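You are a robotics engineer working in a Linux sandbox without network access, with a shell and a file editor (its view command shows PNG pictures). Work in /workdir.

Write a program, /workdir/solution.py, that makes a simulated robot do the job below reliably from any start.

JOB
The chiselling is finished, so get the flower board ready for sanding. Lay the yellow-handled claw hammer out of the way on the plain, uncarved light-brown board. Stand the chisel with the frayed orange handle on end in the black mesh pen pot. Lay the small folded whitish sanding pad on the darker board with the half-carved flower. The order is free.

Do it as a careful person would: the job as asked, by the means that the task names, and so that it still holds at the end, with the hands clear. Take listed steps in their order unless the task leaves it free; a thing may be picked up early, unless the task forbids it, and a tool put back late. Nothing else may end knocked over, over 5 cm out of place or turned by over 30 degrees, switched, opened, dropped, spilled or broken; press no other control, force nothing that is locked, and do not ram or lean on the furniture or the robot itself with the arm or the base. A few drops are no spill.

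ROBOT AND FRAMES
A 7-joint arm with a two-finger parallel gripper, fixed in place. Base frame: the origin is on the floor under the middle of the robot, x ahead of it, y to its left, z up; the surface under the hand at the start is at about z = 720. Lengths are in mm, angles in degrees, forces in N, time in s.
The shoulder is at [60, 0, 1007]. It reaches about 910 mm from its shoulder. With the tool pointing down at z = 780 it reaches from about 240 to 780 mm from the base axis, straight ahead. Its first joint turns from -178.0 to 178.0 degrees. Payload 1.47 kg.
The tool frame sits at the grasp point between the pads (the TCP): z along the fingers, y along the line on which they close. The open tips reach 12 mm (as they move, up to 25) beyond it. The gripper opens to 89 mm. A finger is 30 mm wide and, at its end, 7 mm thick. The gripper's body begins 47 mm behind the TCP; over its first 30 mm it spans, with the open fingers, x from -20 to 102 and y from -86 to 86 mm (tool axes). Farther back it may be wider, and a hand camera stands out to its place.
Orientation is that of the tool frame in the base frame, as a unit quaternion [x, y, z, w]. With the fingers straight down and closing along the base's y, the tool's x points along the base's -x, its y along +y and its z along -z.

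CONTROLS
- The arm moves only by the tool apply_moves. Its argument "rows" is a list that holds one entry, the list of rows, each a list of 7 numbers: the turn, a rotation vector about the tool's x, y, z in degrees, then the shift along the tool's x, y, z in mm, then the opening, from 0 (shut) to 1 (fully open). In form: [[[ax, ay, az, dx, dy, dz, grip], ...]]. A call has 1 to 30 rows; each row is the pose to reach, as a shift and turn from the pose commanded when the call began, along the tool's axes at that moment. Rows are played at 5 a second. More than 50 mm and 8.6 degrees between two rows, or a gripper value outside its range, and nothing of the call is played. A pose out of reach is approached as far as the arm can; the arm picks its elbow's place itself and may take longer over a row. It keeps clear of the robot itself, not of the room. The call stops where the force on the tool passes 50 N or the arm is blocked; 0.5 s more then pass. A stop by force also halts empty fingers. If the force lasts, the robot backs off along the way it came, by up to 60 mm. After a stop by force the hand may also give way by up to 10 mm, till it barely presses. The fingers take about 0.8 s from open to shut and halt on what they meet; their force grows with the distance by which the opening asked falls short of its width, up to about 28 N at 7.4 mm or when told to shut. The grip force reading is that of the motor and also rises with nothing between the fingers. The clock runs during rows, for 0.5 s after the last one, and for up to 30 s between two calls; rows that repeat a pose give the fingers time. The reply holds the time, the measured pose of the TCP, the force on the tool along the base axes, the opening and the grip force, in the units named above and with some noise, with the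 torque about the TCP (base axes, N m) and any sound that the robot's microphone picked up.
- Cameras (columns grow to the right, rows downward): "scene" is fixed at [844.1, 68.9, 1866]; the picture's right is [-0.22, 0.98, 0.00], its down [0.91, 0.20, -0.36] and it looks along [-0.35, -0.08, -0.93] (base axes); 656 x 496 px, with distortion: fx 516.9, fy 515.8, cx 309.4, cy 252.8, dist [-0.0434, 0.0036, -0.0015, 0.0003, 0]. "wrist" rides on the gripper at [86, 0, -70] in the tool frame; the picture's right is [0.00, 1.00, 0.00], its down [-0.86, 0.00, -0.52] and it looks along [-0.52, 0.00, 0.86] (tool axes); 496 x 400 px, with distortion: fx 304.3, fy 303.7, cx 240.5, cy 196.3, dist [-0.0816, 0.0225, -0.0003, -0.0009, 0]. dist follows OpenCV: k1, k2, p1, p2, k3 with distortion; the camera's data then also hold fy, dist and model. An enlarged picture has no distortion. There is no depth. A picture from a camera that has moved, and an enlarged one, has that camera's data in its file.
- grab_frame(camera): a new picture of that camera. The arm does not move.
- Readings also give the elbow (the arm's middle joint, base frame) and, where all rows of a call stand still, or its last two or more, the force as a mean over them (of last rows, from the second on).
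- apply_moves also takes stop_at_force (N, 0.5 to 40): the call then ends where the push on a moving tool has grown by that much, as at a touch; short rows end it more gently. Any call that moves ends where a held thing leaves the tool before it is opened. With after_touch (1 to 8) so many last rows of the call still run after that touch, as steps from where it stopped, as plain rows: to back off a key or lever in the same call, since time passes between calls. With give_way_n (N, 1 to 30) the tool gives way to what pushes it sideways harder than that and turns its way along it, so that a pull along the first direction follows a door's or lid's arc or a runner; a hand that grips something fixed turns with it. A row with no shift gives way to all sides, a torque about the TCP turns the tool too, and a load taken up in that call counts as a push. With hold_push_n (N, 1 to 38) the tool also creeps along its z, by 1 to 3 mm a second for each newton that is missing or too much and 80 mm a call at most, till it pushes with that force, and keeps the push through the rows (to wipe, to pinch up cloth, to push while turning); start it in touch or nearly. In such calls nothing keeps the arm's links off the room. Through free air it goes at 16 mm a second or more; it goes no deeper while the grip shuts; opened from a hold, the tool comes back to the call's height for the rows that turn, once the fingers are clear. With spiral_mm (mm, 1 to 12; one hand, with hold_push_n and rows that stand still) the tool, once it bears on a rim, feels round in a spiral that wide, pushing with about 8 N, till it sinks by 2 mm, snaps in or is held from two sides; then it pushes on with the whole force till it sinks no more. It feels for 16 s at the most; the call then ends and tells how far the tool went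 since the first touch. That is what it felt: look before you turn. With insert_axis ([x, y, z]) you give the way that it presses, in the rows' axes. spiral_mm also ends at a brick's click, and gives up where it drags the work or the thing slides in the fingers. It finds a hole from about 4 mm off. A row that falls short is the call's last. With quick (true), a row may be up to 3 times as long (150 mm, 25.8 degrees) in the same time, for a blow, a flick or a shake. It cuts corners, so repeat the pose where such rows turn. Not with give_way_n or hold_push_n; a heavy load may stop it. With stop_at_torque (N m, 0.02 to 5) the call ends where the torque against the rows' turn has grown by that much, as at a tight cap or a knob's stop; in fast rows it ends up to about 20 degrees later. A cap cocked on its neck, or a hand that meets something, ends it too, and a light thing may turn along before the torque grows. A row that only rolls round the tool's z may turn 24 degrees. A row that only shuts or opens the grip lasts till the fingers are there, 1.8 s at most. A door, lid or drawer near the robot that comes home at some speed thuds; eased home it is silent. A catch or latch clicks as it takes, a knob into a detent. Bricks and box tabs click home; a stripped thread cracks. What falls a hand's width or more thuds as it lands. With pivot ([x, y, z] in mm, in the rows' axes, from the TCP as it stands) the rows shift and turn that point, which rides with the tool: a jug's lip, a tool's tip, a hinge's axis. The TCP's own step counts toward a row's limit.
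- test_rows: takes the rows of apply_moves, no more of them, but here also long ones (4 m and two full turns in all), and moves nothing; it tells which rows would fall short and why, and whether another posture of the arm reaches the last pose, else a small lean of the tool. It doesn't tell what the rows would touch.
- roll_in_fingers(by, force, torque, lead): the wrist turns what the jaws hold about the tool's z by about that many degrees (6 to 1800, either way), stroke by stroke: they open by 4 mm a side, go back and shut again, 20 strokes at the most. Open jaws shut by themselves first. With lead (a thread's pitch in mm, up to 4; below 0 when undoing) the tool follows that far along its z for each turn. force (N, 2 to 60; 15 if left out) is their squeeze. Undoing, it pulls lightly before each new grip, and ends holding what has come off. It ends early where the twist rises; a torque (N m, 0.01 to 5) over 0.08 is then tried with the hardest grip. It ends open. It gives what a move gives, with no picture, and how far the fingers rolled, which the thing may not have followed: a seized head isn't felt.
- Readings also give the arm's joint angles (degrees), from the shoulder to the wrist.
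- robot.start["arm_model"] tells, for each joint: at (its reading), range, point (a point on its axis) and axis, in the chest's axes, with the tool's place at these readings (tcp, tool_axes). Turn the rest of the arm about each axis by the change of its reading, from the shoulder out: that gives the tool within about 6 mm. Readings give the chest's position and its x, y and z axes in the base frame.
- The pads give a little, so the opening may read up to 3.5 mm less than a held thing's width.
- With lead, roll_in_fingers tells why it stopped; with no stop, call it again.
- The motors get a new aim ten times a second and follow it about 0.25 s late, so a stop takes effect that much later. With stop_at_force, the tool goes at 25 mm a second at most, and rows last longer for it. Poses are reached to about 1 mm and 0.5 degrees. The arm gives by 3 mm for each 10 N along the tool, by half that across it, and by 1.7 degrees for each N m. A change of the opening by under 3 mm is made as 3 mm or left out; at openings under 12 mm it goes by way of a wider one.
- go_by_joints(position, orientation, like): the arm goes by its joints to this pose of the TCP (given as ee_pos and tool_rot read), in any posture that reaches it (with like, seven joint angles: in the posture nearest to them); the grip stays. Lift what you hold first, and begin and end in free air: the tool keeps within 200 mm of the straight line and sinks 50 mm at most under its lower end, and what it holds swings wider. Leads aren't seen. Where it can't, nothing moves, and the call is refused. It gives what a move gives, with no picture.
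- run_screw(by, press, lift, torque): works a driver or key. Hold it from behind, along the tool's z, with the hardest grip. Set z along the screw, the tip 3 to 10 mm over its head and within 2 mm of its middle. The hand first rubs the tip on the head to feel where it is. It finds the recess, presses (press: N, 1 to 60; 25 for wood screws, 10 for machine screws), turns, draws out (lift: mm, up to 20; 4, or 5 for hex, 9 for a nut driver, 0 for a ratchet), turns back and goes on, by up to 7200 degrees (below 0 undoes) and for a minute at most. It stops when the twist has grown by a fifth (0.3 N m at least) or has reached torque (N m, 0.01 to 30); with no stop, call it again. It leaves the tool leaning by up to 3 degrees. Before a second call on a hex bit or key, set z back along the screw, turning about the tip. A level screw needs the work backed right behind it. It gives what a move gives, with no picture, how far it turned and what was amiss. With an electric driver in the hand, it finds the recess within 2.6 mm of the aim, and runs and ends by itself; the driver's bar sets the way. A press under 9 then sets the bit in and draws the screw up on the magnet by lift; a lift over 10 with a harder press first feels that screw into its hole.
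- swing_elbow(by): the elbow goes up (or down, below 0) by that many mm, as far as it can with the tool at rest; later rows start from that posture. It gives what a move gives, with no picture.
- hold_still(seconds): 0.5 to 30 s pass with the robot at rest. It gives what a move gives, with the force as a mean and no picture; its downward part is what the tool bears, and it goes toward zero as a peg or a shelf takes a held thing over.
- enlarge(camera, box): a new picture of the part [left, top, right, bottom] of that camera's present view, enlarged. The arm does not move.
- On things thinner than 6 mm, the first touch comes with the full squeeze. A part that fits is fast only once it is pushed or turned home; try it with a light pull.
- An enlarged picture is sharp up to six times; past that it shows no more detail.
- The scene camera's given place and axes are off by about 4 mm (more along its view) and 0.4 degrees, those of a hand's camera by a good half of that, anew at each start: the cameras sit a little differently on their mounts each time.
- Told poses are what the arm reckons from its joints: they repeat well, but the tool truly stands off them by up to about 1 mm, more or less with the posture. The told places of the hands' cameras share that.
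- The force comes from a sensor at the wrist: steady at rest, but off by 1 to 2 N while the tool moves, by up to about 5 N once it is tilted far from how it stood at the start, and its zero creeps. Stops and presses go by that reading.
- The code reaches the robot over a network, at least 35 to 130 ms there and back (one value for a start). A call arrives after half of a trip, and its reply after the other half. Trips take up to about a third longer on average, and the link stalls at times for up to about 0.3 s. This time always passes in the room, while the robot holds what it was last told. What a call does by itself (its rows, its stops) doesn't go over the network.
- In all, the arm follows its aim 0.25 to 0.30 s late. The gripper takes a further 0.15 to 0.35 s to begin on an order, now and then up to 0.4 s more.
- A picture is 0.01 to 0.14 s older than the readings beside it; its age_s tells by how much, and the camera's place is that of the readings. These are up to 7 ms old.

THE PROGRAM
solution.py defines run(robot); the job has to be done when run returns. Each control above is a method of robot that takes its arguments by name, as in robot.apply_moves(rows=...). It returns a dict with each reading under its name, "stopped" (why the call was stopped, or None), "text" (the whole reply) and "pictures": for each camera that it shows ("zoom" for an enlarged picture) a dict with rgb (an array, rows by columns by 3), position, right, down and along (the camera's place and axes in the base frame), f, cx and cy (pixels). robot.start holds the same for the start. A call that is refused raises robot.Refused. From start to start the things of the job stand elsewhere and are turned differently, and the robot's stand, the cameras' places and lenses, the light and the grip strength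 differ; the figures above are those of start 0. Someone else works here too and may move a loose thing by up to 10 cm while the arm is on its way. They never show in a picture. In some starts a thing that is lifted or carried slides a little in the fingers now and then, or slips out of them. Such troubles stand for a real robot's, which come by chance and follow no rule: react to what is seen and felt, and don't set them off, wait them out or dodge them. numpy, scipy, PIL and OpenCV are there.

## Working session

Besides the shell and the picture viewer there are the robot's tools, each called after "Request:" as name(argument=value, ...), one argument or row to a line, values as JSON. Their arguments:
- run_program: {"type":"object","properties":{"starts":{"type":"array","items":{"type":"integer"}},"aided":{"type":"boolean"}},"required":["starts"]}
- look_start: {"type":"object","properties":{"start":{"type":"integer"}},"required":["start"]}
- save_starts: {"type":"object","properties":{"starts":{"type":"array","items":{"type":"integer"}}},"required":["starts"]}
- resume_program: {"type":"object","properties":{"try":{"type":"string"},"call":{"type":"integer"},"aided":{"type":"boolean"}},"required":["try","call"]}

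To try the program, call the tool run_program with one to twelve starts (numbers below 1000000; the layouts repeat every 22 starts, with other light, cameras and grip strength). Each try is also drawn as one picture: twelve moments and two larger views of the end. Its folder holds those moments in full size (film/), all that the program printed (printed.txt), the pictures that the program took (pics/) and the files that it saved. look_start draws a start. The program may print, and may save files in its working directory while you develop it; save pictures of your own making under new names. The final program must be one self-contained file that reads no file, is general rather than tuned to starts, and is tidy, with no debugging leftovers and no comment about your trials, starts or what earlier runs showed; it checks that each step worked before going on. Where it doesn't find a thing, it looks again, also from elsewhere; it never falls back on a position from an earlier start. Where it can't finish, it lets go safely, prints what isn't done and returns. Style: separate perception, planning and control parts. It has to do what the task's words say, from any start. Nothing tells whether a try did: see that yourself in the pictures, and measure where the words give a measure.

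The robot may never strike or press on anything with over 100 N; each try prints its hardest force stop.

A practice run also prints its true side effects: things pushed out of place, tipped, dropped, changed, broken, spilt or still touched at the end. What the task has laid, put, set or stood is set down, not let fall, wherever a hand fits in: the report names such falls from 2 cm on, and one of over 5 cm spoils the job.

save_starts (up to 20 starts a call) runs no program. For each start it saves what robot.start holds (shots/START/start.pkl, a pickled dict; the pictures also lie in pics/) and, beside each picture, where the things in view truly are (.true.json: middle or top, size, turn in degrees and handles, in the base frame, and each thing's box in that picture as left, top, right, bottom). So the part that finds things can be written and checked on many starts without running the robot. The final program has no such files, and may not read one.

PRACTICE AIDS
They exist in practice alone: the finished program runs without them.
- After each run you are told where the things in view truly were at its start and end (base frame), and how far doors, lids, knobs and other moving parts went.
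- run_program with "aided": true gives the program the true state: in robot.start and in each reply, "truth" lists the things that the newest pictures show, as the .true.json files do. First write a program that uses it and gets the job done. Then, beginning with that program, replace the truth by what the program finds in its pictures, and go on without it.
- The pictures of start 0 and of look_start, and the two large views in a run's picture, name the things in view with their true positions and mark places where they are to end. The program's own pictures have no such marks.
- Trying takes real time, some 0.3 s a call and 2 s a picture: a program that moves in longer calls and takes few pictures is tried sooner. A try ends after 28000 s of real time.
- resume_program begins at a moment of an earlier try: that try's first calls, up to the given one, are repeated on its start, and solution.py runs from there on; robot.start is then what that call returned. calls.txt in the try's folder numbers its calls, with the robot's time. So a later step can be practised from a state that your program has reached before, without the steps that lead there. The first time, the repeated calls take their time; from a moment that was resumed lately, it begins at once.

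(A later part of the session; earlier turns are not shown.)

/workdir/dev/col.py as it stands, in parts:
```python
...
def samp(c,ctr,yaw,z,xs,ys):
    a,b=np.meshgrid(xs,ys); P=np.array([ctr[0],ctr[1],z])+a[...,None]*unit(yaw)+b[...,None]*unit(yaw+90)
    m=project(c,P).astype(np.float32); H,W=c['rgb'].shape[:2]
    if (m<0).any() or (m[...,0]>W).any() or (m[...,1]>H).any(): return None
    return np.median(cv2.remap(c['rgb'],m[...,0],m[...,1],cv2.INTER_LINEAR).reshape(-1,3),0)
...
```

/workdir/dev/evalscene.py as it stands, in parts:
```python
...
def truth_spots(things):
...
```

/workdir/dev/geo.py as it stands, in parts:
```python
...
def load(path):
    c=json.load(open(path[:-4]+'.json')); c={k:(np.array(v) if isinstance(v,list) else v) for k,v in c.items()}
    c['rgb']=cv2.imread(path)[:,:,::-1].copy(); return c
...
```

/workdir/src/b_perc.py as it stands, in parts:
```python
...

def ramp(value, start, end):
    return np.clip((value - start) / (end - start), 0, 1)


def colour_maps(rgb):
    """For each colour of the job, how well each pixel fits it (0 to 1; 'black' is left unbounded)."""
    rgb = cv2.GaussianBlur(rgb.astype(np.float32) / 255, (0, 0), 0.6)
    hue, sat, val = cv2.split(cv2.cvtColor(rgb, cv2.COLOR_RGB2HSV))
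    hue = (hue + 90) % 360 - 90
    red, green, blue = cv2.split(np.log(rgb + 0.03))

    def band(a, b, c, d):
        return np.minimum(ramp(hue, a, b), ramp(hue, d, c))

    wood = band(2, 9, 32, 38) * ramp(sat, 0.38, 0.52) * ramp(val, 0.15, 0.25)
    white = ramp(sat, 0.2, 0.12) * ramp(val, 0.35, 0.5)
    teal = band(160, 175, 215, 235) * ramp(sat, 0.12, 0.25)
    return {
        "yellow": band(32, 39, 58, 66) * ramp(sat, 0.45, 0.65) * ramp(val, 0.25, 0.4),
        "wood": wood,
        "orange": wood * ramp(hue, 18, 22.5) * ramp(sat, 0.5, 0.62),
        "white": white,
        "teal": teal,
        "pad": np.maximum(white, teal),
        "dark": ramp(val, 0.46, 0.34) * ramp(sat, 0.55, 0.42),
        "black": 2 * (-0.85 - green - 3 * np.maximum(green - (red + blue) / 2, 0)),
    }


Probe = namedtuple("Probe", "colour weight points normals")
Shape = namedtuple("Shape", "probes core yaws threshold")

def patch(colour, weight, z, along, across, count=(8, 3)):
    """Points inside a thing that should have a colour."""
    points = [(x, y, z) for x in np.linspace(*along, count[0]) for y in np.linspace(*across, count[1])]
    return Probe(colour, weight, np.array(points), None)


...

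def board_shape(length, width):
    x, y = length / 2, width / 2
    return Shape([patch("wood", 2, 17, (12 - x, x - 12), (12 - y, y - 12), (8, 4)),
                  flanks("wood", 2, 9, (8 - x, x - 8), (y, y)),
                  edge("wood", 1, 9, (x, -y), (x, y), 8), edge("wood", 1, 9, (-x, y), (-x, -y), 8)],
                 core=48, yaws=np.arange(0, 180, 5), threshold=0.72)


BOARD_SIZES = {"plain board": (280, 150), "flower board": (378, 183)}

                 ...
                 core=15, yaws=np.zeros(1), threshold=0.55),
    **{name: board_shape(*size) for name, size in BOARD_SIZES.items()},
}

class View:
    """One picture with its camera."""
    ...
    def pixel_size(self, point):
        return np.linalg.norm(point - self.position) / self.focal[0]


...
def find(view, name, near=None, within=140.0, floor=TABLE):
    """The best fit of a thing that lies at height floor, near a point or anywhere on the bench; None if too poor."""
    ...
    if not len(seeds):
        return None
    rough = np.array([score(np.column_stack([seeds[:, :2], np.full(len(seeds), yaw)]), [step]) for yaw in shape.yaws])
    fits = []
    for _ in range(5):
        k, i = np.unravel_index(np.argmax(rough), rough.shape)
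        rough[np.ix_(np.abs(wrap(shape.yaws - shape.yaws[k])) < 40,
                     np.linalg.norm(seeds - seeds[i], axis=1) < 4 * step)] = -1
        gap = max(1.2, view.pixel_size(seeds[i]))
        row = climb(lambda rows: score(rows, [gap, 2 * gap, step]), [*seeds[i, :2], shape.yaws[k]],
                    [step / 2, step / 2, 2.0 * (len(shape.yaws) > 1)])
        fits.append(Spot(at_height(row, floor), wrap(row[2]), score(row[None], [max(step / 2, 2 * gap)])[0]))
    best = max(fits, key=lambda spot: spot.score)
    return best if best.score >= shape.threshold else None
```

View /workdir/dev/b.png

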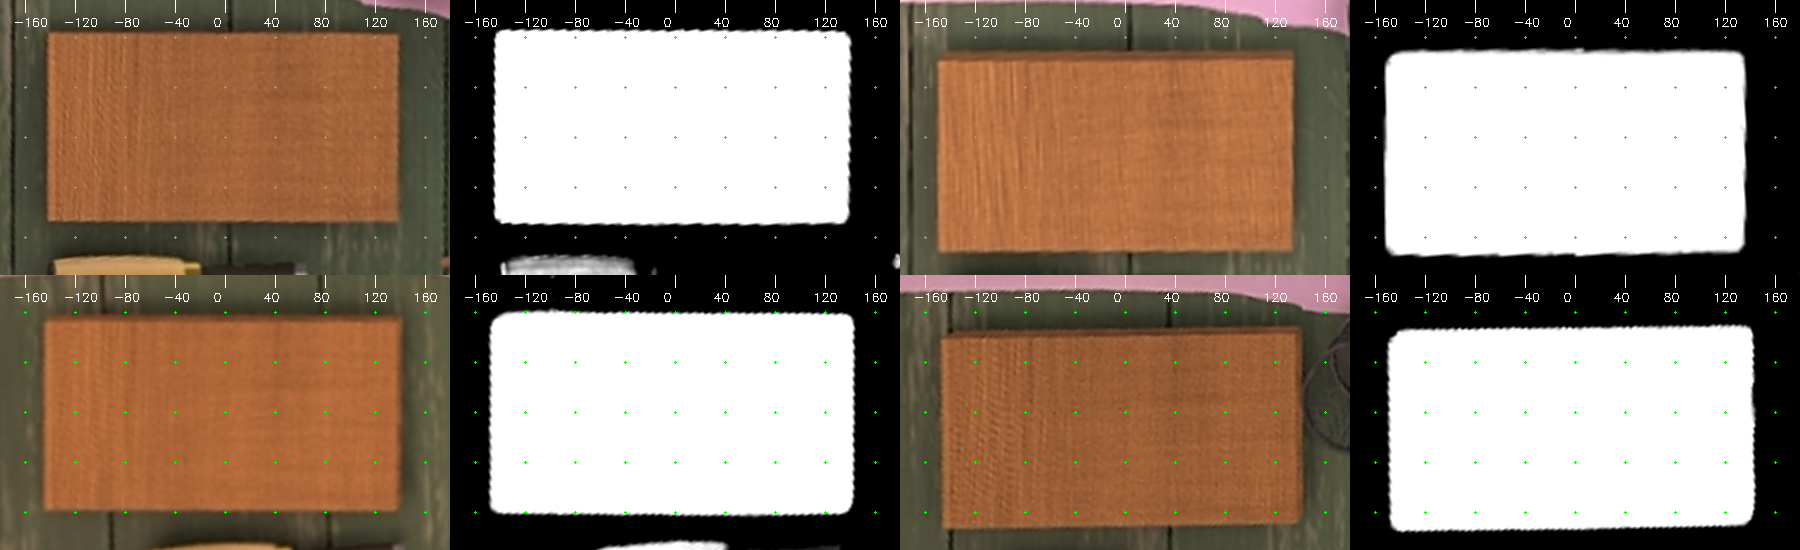

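```bash
cd /workdir; cat > dev/t.py <<'E'
import sys; sys.path.insert(0,'dev')
from geo import *
import json,glob
src=open('dev/col.py').read().split('D={}')[0]; exec(src)
ls=np.linspace; rows=[]
for f in sorted(glob.glob('shots/*/pics/000_scene.png'),key=lambda f:int(f.split('/')[1])):
    c=load(f); T={t['name'][:6]:t for t in json.load(open(f[:-4]+'.true.json'))['things']}
    rgb=c['rgb'].astype(np.float32)/255
    h,s,v=cv2.split(cv2.cvtColor(rgb,cv2.COLOR_RGB2HSV)); h=(h+90)%360-90
    m=(h>-70)&(h<-3)&(s>.15)&(s<.45)&(v>.45)
    pink=np.median(rgb[m],0); m2=m&(v<.98); pink2=np.median(rgb[m2],0)
    exec(open('dev/evalscene.py').read().split('if __name__')[0]) if not rows else 0
    import pickle
    st=pickle.load(open(f[:-18]+'start.pkl','rb')); V=View(st['pictures']['scene']); TS=truth_spots(json.load(open(f[:-4]+'.true.json'))['things'])
    hm=find(V,'hammer'); d=hm.point-TS['hammer'][0]; d[2]=0
    pad=samp(c,TS['pad'][0]+d,TS['pad'][1],729,ls(-30,45,20),ls(-4,4,5))/255
    han=samp(c,TS['chisel'][0]+d,TS['chisel'][1],740,ls(-30,30,20),ls(-5,5,5))/255
    flo=samp(c,TS['flower board'][0]+d,TS['flower board'][1],738,ls(-160,160,20),ls(-70,70,15))/255
    rows.append([pink,pink2,pad,han,flo])
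R=np.array(rows,np.float32); np.set_printoptions(precision=2,suppress=True,linewidth=200)
print(np.median(R[:,1],0)); print(R[4]*255,R[20]*255)
for name,k in [('raw',None),('pink',0),('pink2',1)]:
    X=R.copy()
    if k is not None: X=X*(np.median(R[:,k],0)/R[:,k])[:,None]
    H=cv2.cvtColor(X,cv2.COLOR_RGB2HSV); q=lambda x:np.percentile(x,[0,5,50,95,100])
    print(name,'pad S',q(H[:,2,1]),'V',q(H[:,2,2]),'\n  handle H',q(H[:,3,0]),'S',q(H[:,3,1]),'\n  flower H',q(H[:,4,0]))
E
python3 dev/t.py
```

```text
[0.8 0.6 0.7]
[[251.  165.  185. ]
 [235.  155.  171. ]
 [226.  191.  187. ]
 [163.5  82.   37. ]
 [149.   71.   43. ]] [[254.  199.  232. ]
 [227.  161.  185. ]
 [249.  231.  235.5]
 [165.   92.   47. ]
 [161.   85.   53. ]]
raw pad S [0.03 0.04 0.06 0.09 0.17] V [0.64 0.66 0.74 0.89 0.98] 
  handle H [21.34 22.88 24.69 26.1  27.17] S [0.7  0.71 0.74 0.77 0.78] 
  flower H [15.85 17.24 18.03 19.14 19.71]
pink pad S [0.03 0.03 0.04 0.04 0.11] V [0.71 0.72 0.73 0.74 0.79] 
  handle H [21.41 23.71 25.5  26.33 26.87] S [0.7  0.72 0.74 0.75 0.76] 
  flower H [16.54 17.89 18.67 19.18 19.91]
pink2 pad S [0.03 0.03 0.04 0.04 0.05] V [0.71 0.72 0.73 0.75 0.89] 
  handle H [23.78 24.1  25.57 26.4  26.94] S [0.7  0.72 0.74 0.75 0.76] 
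  flower H [17.9  18.   18.81 19.3  20.03]
```

```bash
cd /workdir && python3 - <<'E'
s=open('src/b_perc.py').read()
old=s[s.index('def colour_maps'):s.index('    red, green, blue')]
new='''def hue_sat_val(rgb):
    hue, sat, val = cv2.split(cv2.cvtColor(rgb, cv2.COLOR_RGB2HSV))
    return (hue + 90) % 360 - 90, sat, val


def balanced(rgb):
    """The picture without its colour cast and at standard brightness, judged by the pink cloth if that is in it."""
    hue, sat, val = hue_sat_val(rgb)
    cloth = (hue > -70) & (hue < -3) & (sat > 0.15) & (sat < 0.45) & (val > 0.4)
    unclipped = cloth & (val < 0.98)
    if cloth.mean() < 0.02 or unclipped.mean() < 0.002:
        return rgb
    tint = np.median(rgb[unclipped], axis=0)
    exposure = np.clip(CLOTH[1] / np.median(rgb[cloth][:, 1]), 0.7, 1.35)
    return rgb * (exposure * (CLOTH / CLOTH[1]) / (tint / tint[1])).astype(np.float32)


def colour_maps(rgb):
    """For each colour of the job, how well each pixel fits it (0 to 1; 'black' is left unbounded)."""
    rgb = balanced(cv2.GaussianBlur(rgb.astype(np.float32) / 255, (0, 0), 0.6))
    hue, sat, val = hue_sat_val(rgb)
'''
s=s.replace(old,new)
s=s.replace('''def ramp(''','''CLOTH = np.array([0.80, 0.60, 0.70])


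def ramp(''')
s=s.replace('''wood * ramp(hue, 18, 22.5) * ramp(sat, 0.5, 0.62),''','''wood * ramp(hue, 20, 23) * ramp(sat, 0.45, 0.58),
        "brown": wood * ramp(hue, 24, 21),
        "bare": np.maximum(band(-80, -65, -2, 6) * ramp(sat, 0.08, 0.15) * ramp(val, 0.3, 0.42),
                           band(40, 55, 130, 150) * ramp(sat, 0.55, 0.45) * ramp(sat, 0.06, 0.12)),''')
s=s.replace('"probes core yaws threshold")','"probes core yaws threshold slack", defaults=(1.2,))')
s=s.replace('def board_shape(length, width):','def board_shape(colour, length, width):').replace('patch("wood", 2, 17','patch(colour, 2, 17')
s=s.replace('core=48, yaws=np.arange(0, 180, 5), threshold=0.72)','core=48, yaws=np.arange(0, 180, 5), threshold=0.72, slack=6.0)')
s=s.replace('"flower board": (378, 183)}','"flower board": (367, 178)}')
s=s.replace('''    **{name: board_shape(*size) for name, size in BOARD_SIZES.items()},
''','''    "plain board": board_shape("orange", *BOARD_SIZES["plain board"]),
    "flower board": board_shape("brown", *BOARD_SIZES["flower board"]),
''')
s=s.replace('gap = max(1.2, view.pixel_size(seeds[i]))','gap = max(shape.slack, view.pixel_size(seeds[i]))')
open('src/b_perc.py','w').write(s)
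E
python3 dev/evalscene.py; python3 -c "
import json
for s in range(40): print(json.load(open(f'/workdir/shots/{s}/pics/000_scene.json'))['position'],end='')"
```

```text
 0 | ham    0   -7    0 0.99 | chi   -1  -12   -1 0.90 | pad    0  -10    1 0.96 | pot   -1   -7    0 0.90 | pla    1   -8   -0 1.00 | flo    0   -6   -2 1.00 3.7s
 1 | ham   -7   -1    0 0.99 | chi   -2   -5   -1 0.94 | pad   -4   -2    0 0.97 | pot   -8   -7    0 0.93 | pla   -8   -2    0 1.00 | flo   -2   -7   -1 1.00 4.1s
 2 | ham    3    2   -0 0.99 | chi    4    1   -0 0.95 | pad    5    1    0 0.96 | pot    3    4    0 0.94 | pla    3    4    0 1.00 | flo    1    5   -2 1.00 2.4s
 3 | ham   -4    2   -0 1.00 | chi   -2    2   -0 0.93 | pad    0    1    1 0.97 | pot   -4    2    0 0.92 | pla   -4    2    0 1.00 | flo   -1    0   -2 1.00 3.2s
 4 | ham    5   -1   -0 0.99 | chi    6   -3   -1 0.86 | pad    7   -1    1 0.96 | pot    8    0    0 0.92 | pla    7   -3   -0 1.00 | flo    4    3   -2 1.00 3.8s
 5 | ham    0    3   -0 0.99 | chi   -1   -3   -0 0.95 | pad   -1   -1    1 0.95 | pot   -2    6    0 0.87 | pla    3    4   -0 1.00 | flo   -3   -8   -0 0.96 2.5s
 6 | ham    7   20    0 0.99 | chi    9   19   -1 0.91 | pad   10   18    1 0.95 | pot    6   16    0 0.88 | pla    6   19    0 1.00 | flo    7   21   -1 0.98 4.2s
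 7 | ham    5   -8   -0 0.99 | chi    7  -11   -0 0.93 | pad    7  -10    0 0.98 | pot    3   -7    0 0.93 | pla    6   -7   -0 1.00 | flo    6  -12   -1 1.00 3.0s
 8 | ham    5   -1   -0 0.99 | chi    6   -4    0 0.90 | pad    7   -4   -0 0.96 | pot    2    2    0 0.84 | pla    6    0    0 1.00 | flo   -1   -1   -2 1.00 1.3s
 9 | ham    7    9   -0 0.99 | chi    8    7   -2 0.88 | pad    8    8    1 0.97 | pot    6    9    0 0.87 | pla    7   10   -0 1.00 | flo    6   12   -3 1.00 4.2s
10 | ham   -4    0    0 0.99 | chi   -1   -3   -0 0.95 | pad    0   -2    1 0.97 | pot   -6   -1    0 0.92 | pla   -5    1    0 1.00 | flo    0   -4   -2 1.00 4.4s
11 | ham    4    8    0 0.99 | chi    9    6    0 0.92 | pad    8    7    1 0.96 | pot    4    6    0 0.88 | pla    2    6    0 1.00 | flo    4    8   -1 1.00 4.8s
12 | ham   -3    5    0 0.99 | chi    1    4   -0 0.90 | pad    1    3    1 0.96 | pot   -5    4    0 0.91 | pla   -4    5    0 1.00 | flo   -1   -1   -1 1.00 3.4s
13 | ham   -1   -0   -0 0.99 | chi   -0   -0    0 0.89 | pad    1   -1    1 0.99 | pot   -2    0    0 0.91 | pla   -4    2    1 0.99 | flo    0   -2   -1 1.00 2.8s
14 | ham   -7    5    0 0.99 | chi   -3    6    1 0.90 | pad   -3    5    1 0.97 | pot   -7    2    0 0.91 | pla   -7    4    0 1.00 | flo    0    2   -1 1.00 2.0s
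15 | ham   -5   -3    0 0.99 | chi   -4   -2   -0 0.85 | pad   -2   -4    2 0.96 | pot   -5   -4    0 0.91 | pla   -4   -4    0 1.00 | flo   -1   -6   -2 1.00 2.3s
16 | ham    1    3   -0 0.99 | chi    4    0    1 0.96 | pad    4    1    0 0.97 | pot   -1    2    0 0.85 | pla    2    4    0 1.00 | flo    6   -1   -2 1.00 2.5s
17 | ham   -2   -1   -1 0.99 | chi   -4   -3   -1 0.87 | pad   -2   -0    1 0.96 | pot    1   -1    0 0.86 | pla    1   -2    1 1.00 | flo   -3   -4   -2 1.00 2.8s
18 | ham   -5   11   -0 0.99 | chi   -3    7   -0 0.93 | pad   -3    7   -0 0.97 | pot   -9   12    0 0.91 | pla   -9   15    0 1.00 | flo   -4    6   -2 1.00 2.0s
19 | ham   -2   14   -0 0.99 | chi    0   10    0 0.93 | pad    1   10    0 0.95 | pot   -7   14    0 0.88 | pla   -2   16   -0 0.99 | flo   -3    9   -2 1.00 1.6s
20 | ham    4    5   -0 0.98 | chi    3    1   -0 0.92 | pad    4    2   -0 0.93 | pot    3    6    0 0.92 | pla    5    6   -0 1.00 | flo    6    2   -2 1.00 3.0s
21 | ham   -3   -5   -0 0.94 | chi   -3   -3    1 0.95 | pad   -1   -5    0 0.93 | pot   -1   -3    0 0.91 | pla   -0   -4   -1 1.00 | flo   -4    0   -1 1.00 1.3s
22 | ham   -4   -2    0 0.99 | chi   -2   -6   -0 0.96 | pad   -3   -4    0 0.98 | pot   -4   -5    0 0.87 | pla   -3   -5    0 1.00 | flo   -2   -3   -2 1.00 2.0s
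23 | ham    1    3   -0 0.99 | chi    3    1    0 0.95 | pad    3    1   -0 0.96 | pot   -0    4    0 0.94 | pla    2    6   -0 1.00 | flo    4    0   -2 1.00 1.7s
24 | ham    3   -1    0 0.99 | chi    7   -5    0 0.95 | pad    6   -4    1 0.94 | pot    2   -2    0 0.92 | pla    2    0    0 1.00 | flo    2   -4   -1 1.00 1.8s
25 | ham    8    5   -1 1.00 | chi    9    2    0 0.95 | pad    8    4    1 0.96 | pot    8    5    0 0.96 | pla    8    8    0 1.00 | flo   10    2   -2 1.00 2.1s
26 | ham    0    2   -0 0.99 | chi    3   -2   -0 0.92 | pad    1    2    0 0.97 | pot   -0   -1    0 0.85 | pla    2    0   -0 1.00 | flo    0    2   -2 1.00 4.0s
27 | ham   -4    3   -1 0.99 | chi   -4   -0   -2 0.95 | pad   -4    2    1 0.97 | pot   -4    0    0 0.91 | pla   -1    0    0 1.00 | flo   -4    0   -2 1.00 3.0s
28 | ham   -5   10   -0 0.99 | chi   -6   10   -1 0.88 | pad   -5   10    0 0.97 | pot   -3    9    0 0.87 | pla   -3   10    0 1.00 | flo   -6   12   -1 0.93 2.4s
29 | ham   -5   -2    0 0.99 | chi   -2   -3   -1 0.88 | pad   -2   -2    1 0.96 | pot   -4   -4    0 0.92 | pla   -6   -4    0 1.00 | flo    3   -1   -1 0.87 2.6s
30 | ham   -4   14   -0 0.99 | chi   -1   11    1 0.98 | pad   -1   11   -0 0.91 | pot   -8   14    0 0.67 | pla   -8   14    1 1.00 | flo   -8   12   -1 1.00 1.4s
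31 | ham   -2    3   -0 0.98 | chi    1    2   -1 0.91 | pad    0    3    1 0.97 | pot   -1    1    0 0.92 | pla    0    2    0 1.00 | flo    1    4   -1 1.00 3.2s
32 | ham   -4   -5   -0 1.00 | chi   -2   -7   -0 0.86 | pad   -4   -5    0 0.96 | pot   -2   -7    0 0.91 | pla   -4   -3    0 1.00 | flo    1   -8   -2 1.00 2.2s
33 | ham   -1   10   -0 0.99 | chi    1    5   -0 0.93 | pad    1    7   -0 0.97 | pot   -2    9    0 0.95 | pla   -2   12   -0 1.00 | flo   -4    8   -2 1.00 2.9s
34 | ham    4   14   -0 0.99 | chi    3   10   -1 0.93 | pad    4   10    0 0.97 | pot    2   17    0 0.93 | pla    4   16    1 1.00 | flo    1   12   -2 1.00 3.0s
35 | ham    6    8    0 0.99 | chi    7    7    0 0.88 | pad    6    8    0 0.96 | pot    6    6    0 0.92 | pla    5    9    0 1.00 | flo   10    6   -2 1.00 2.3s
36 | ham  -13    4   -1 0.99 | chi  -13    2   -0 0.92 | pad  -11    2    0 0.98 | pot  -18    5    0 0.90 | pla  -14    4   -0 0.99 | flo  -12    2   -2 1.00 2.6s
37 | ham   12   -7   -1 0.99 | chi   16  -16   -0 0.92 | pad   15  -12    0 0.96 | pot   10   -7    0 0.89 | pla   13   -5   -0 1.00 | flo   16  -13   -2 1.00 3.7s
38 | ham    0   -5   -0 0.99 | chi    1   -7   -0 0.93 | pad    2   -7    1 0.98 | pot   -1   -4    0 0.88 | pla    2   -4   -0 1.00 | flo    4   -7   -2 1.00 2.4s
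39 | ham    2   -4   -0 0.99 | chi   -0   -9   -0 0.94 | pad    1   -6   -0 0.96 | pot    0   -4    0 0.92 | pla    5   -4    0 1.00 | flo    3   -8   -1 1.00 2.4s
[844.1, 68.9, 1866.0][368.4, 636.2, 1803.9][570.2, 217.6, 1824.8][687.9, 409.2, 1793.4][411.9, 710.0, 1806.0][590.5, -41.6, 1843.9][589.5, 614.5, 2189.8][613.4, 373.2, 1832.7][487.0, 132.0, 1804.2][598.4, 661.8, 1841.3][688.9, 456.5, 1836.2][567.9, 581.4, 1800.3][931.4, -21.4, 2176.0][751.6, 228.1, 1783.1][485.7, 347.2, 1841.2][668.6, 338.0, 1817.2][400.3, 513.1, 1842.8][697.4, 231.1, 1777.7][581.0, 146.3, 1836.5][515.9, 183.4, 1819.0][468.5, 478.0, 1865.1][474.3, -28.6, 1775.9][424.1, 110.1, 1931.2][306.1, 179.0, 1830.9][498.3, 194.3, 1826.1][150.7, 474.8, 1802.8][308.9, 648.5, 1828.0][667.8, 268.2, 1777.9][282.3, 512.4, 2226.0][522.2, 506.1, 1829.1][280.8, 70.7, 1780.4][379.4, 459.3, 1897.0][231.4, 608.1, 1784.4][238.1, 357.6, 1825.2][604.4, -128.9, 1902.2][266.3, 509.3, 1829.9][672.0, 327.8, 1795.5][329.8, 676.9, 1793.5][428.6, 544.4, 1839.6][512.2, 119.1, 1837.3]
```

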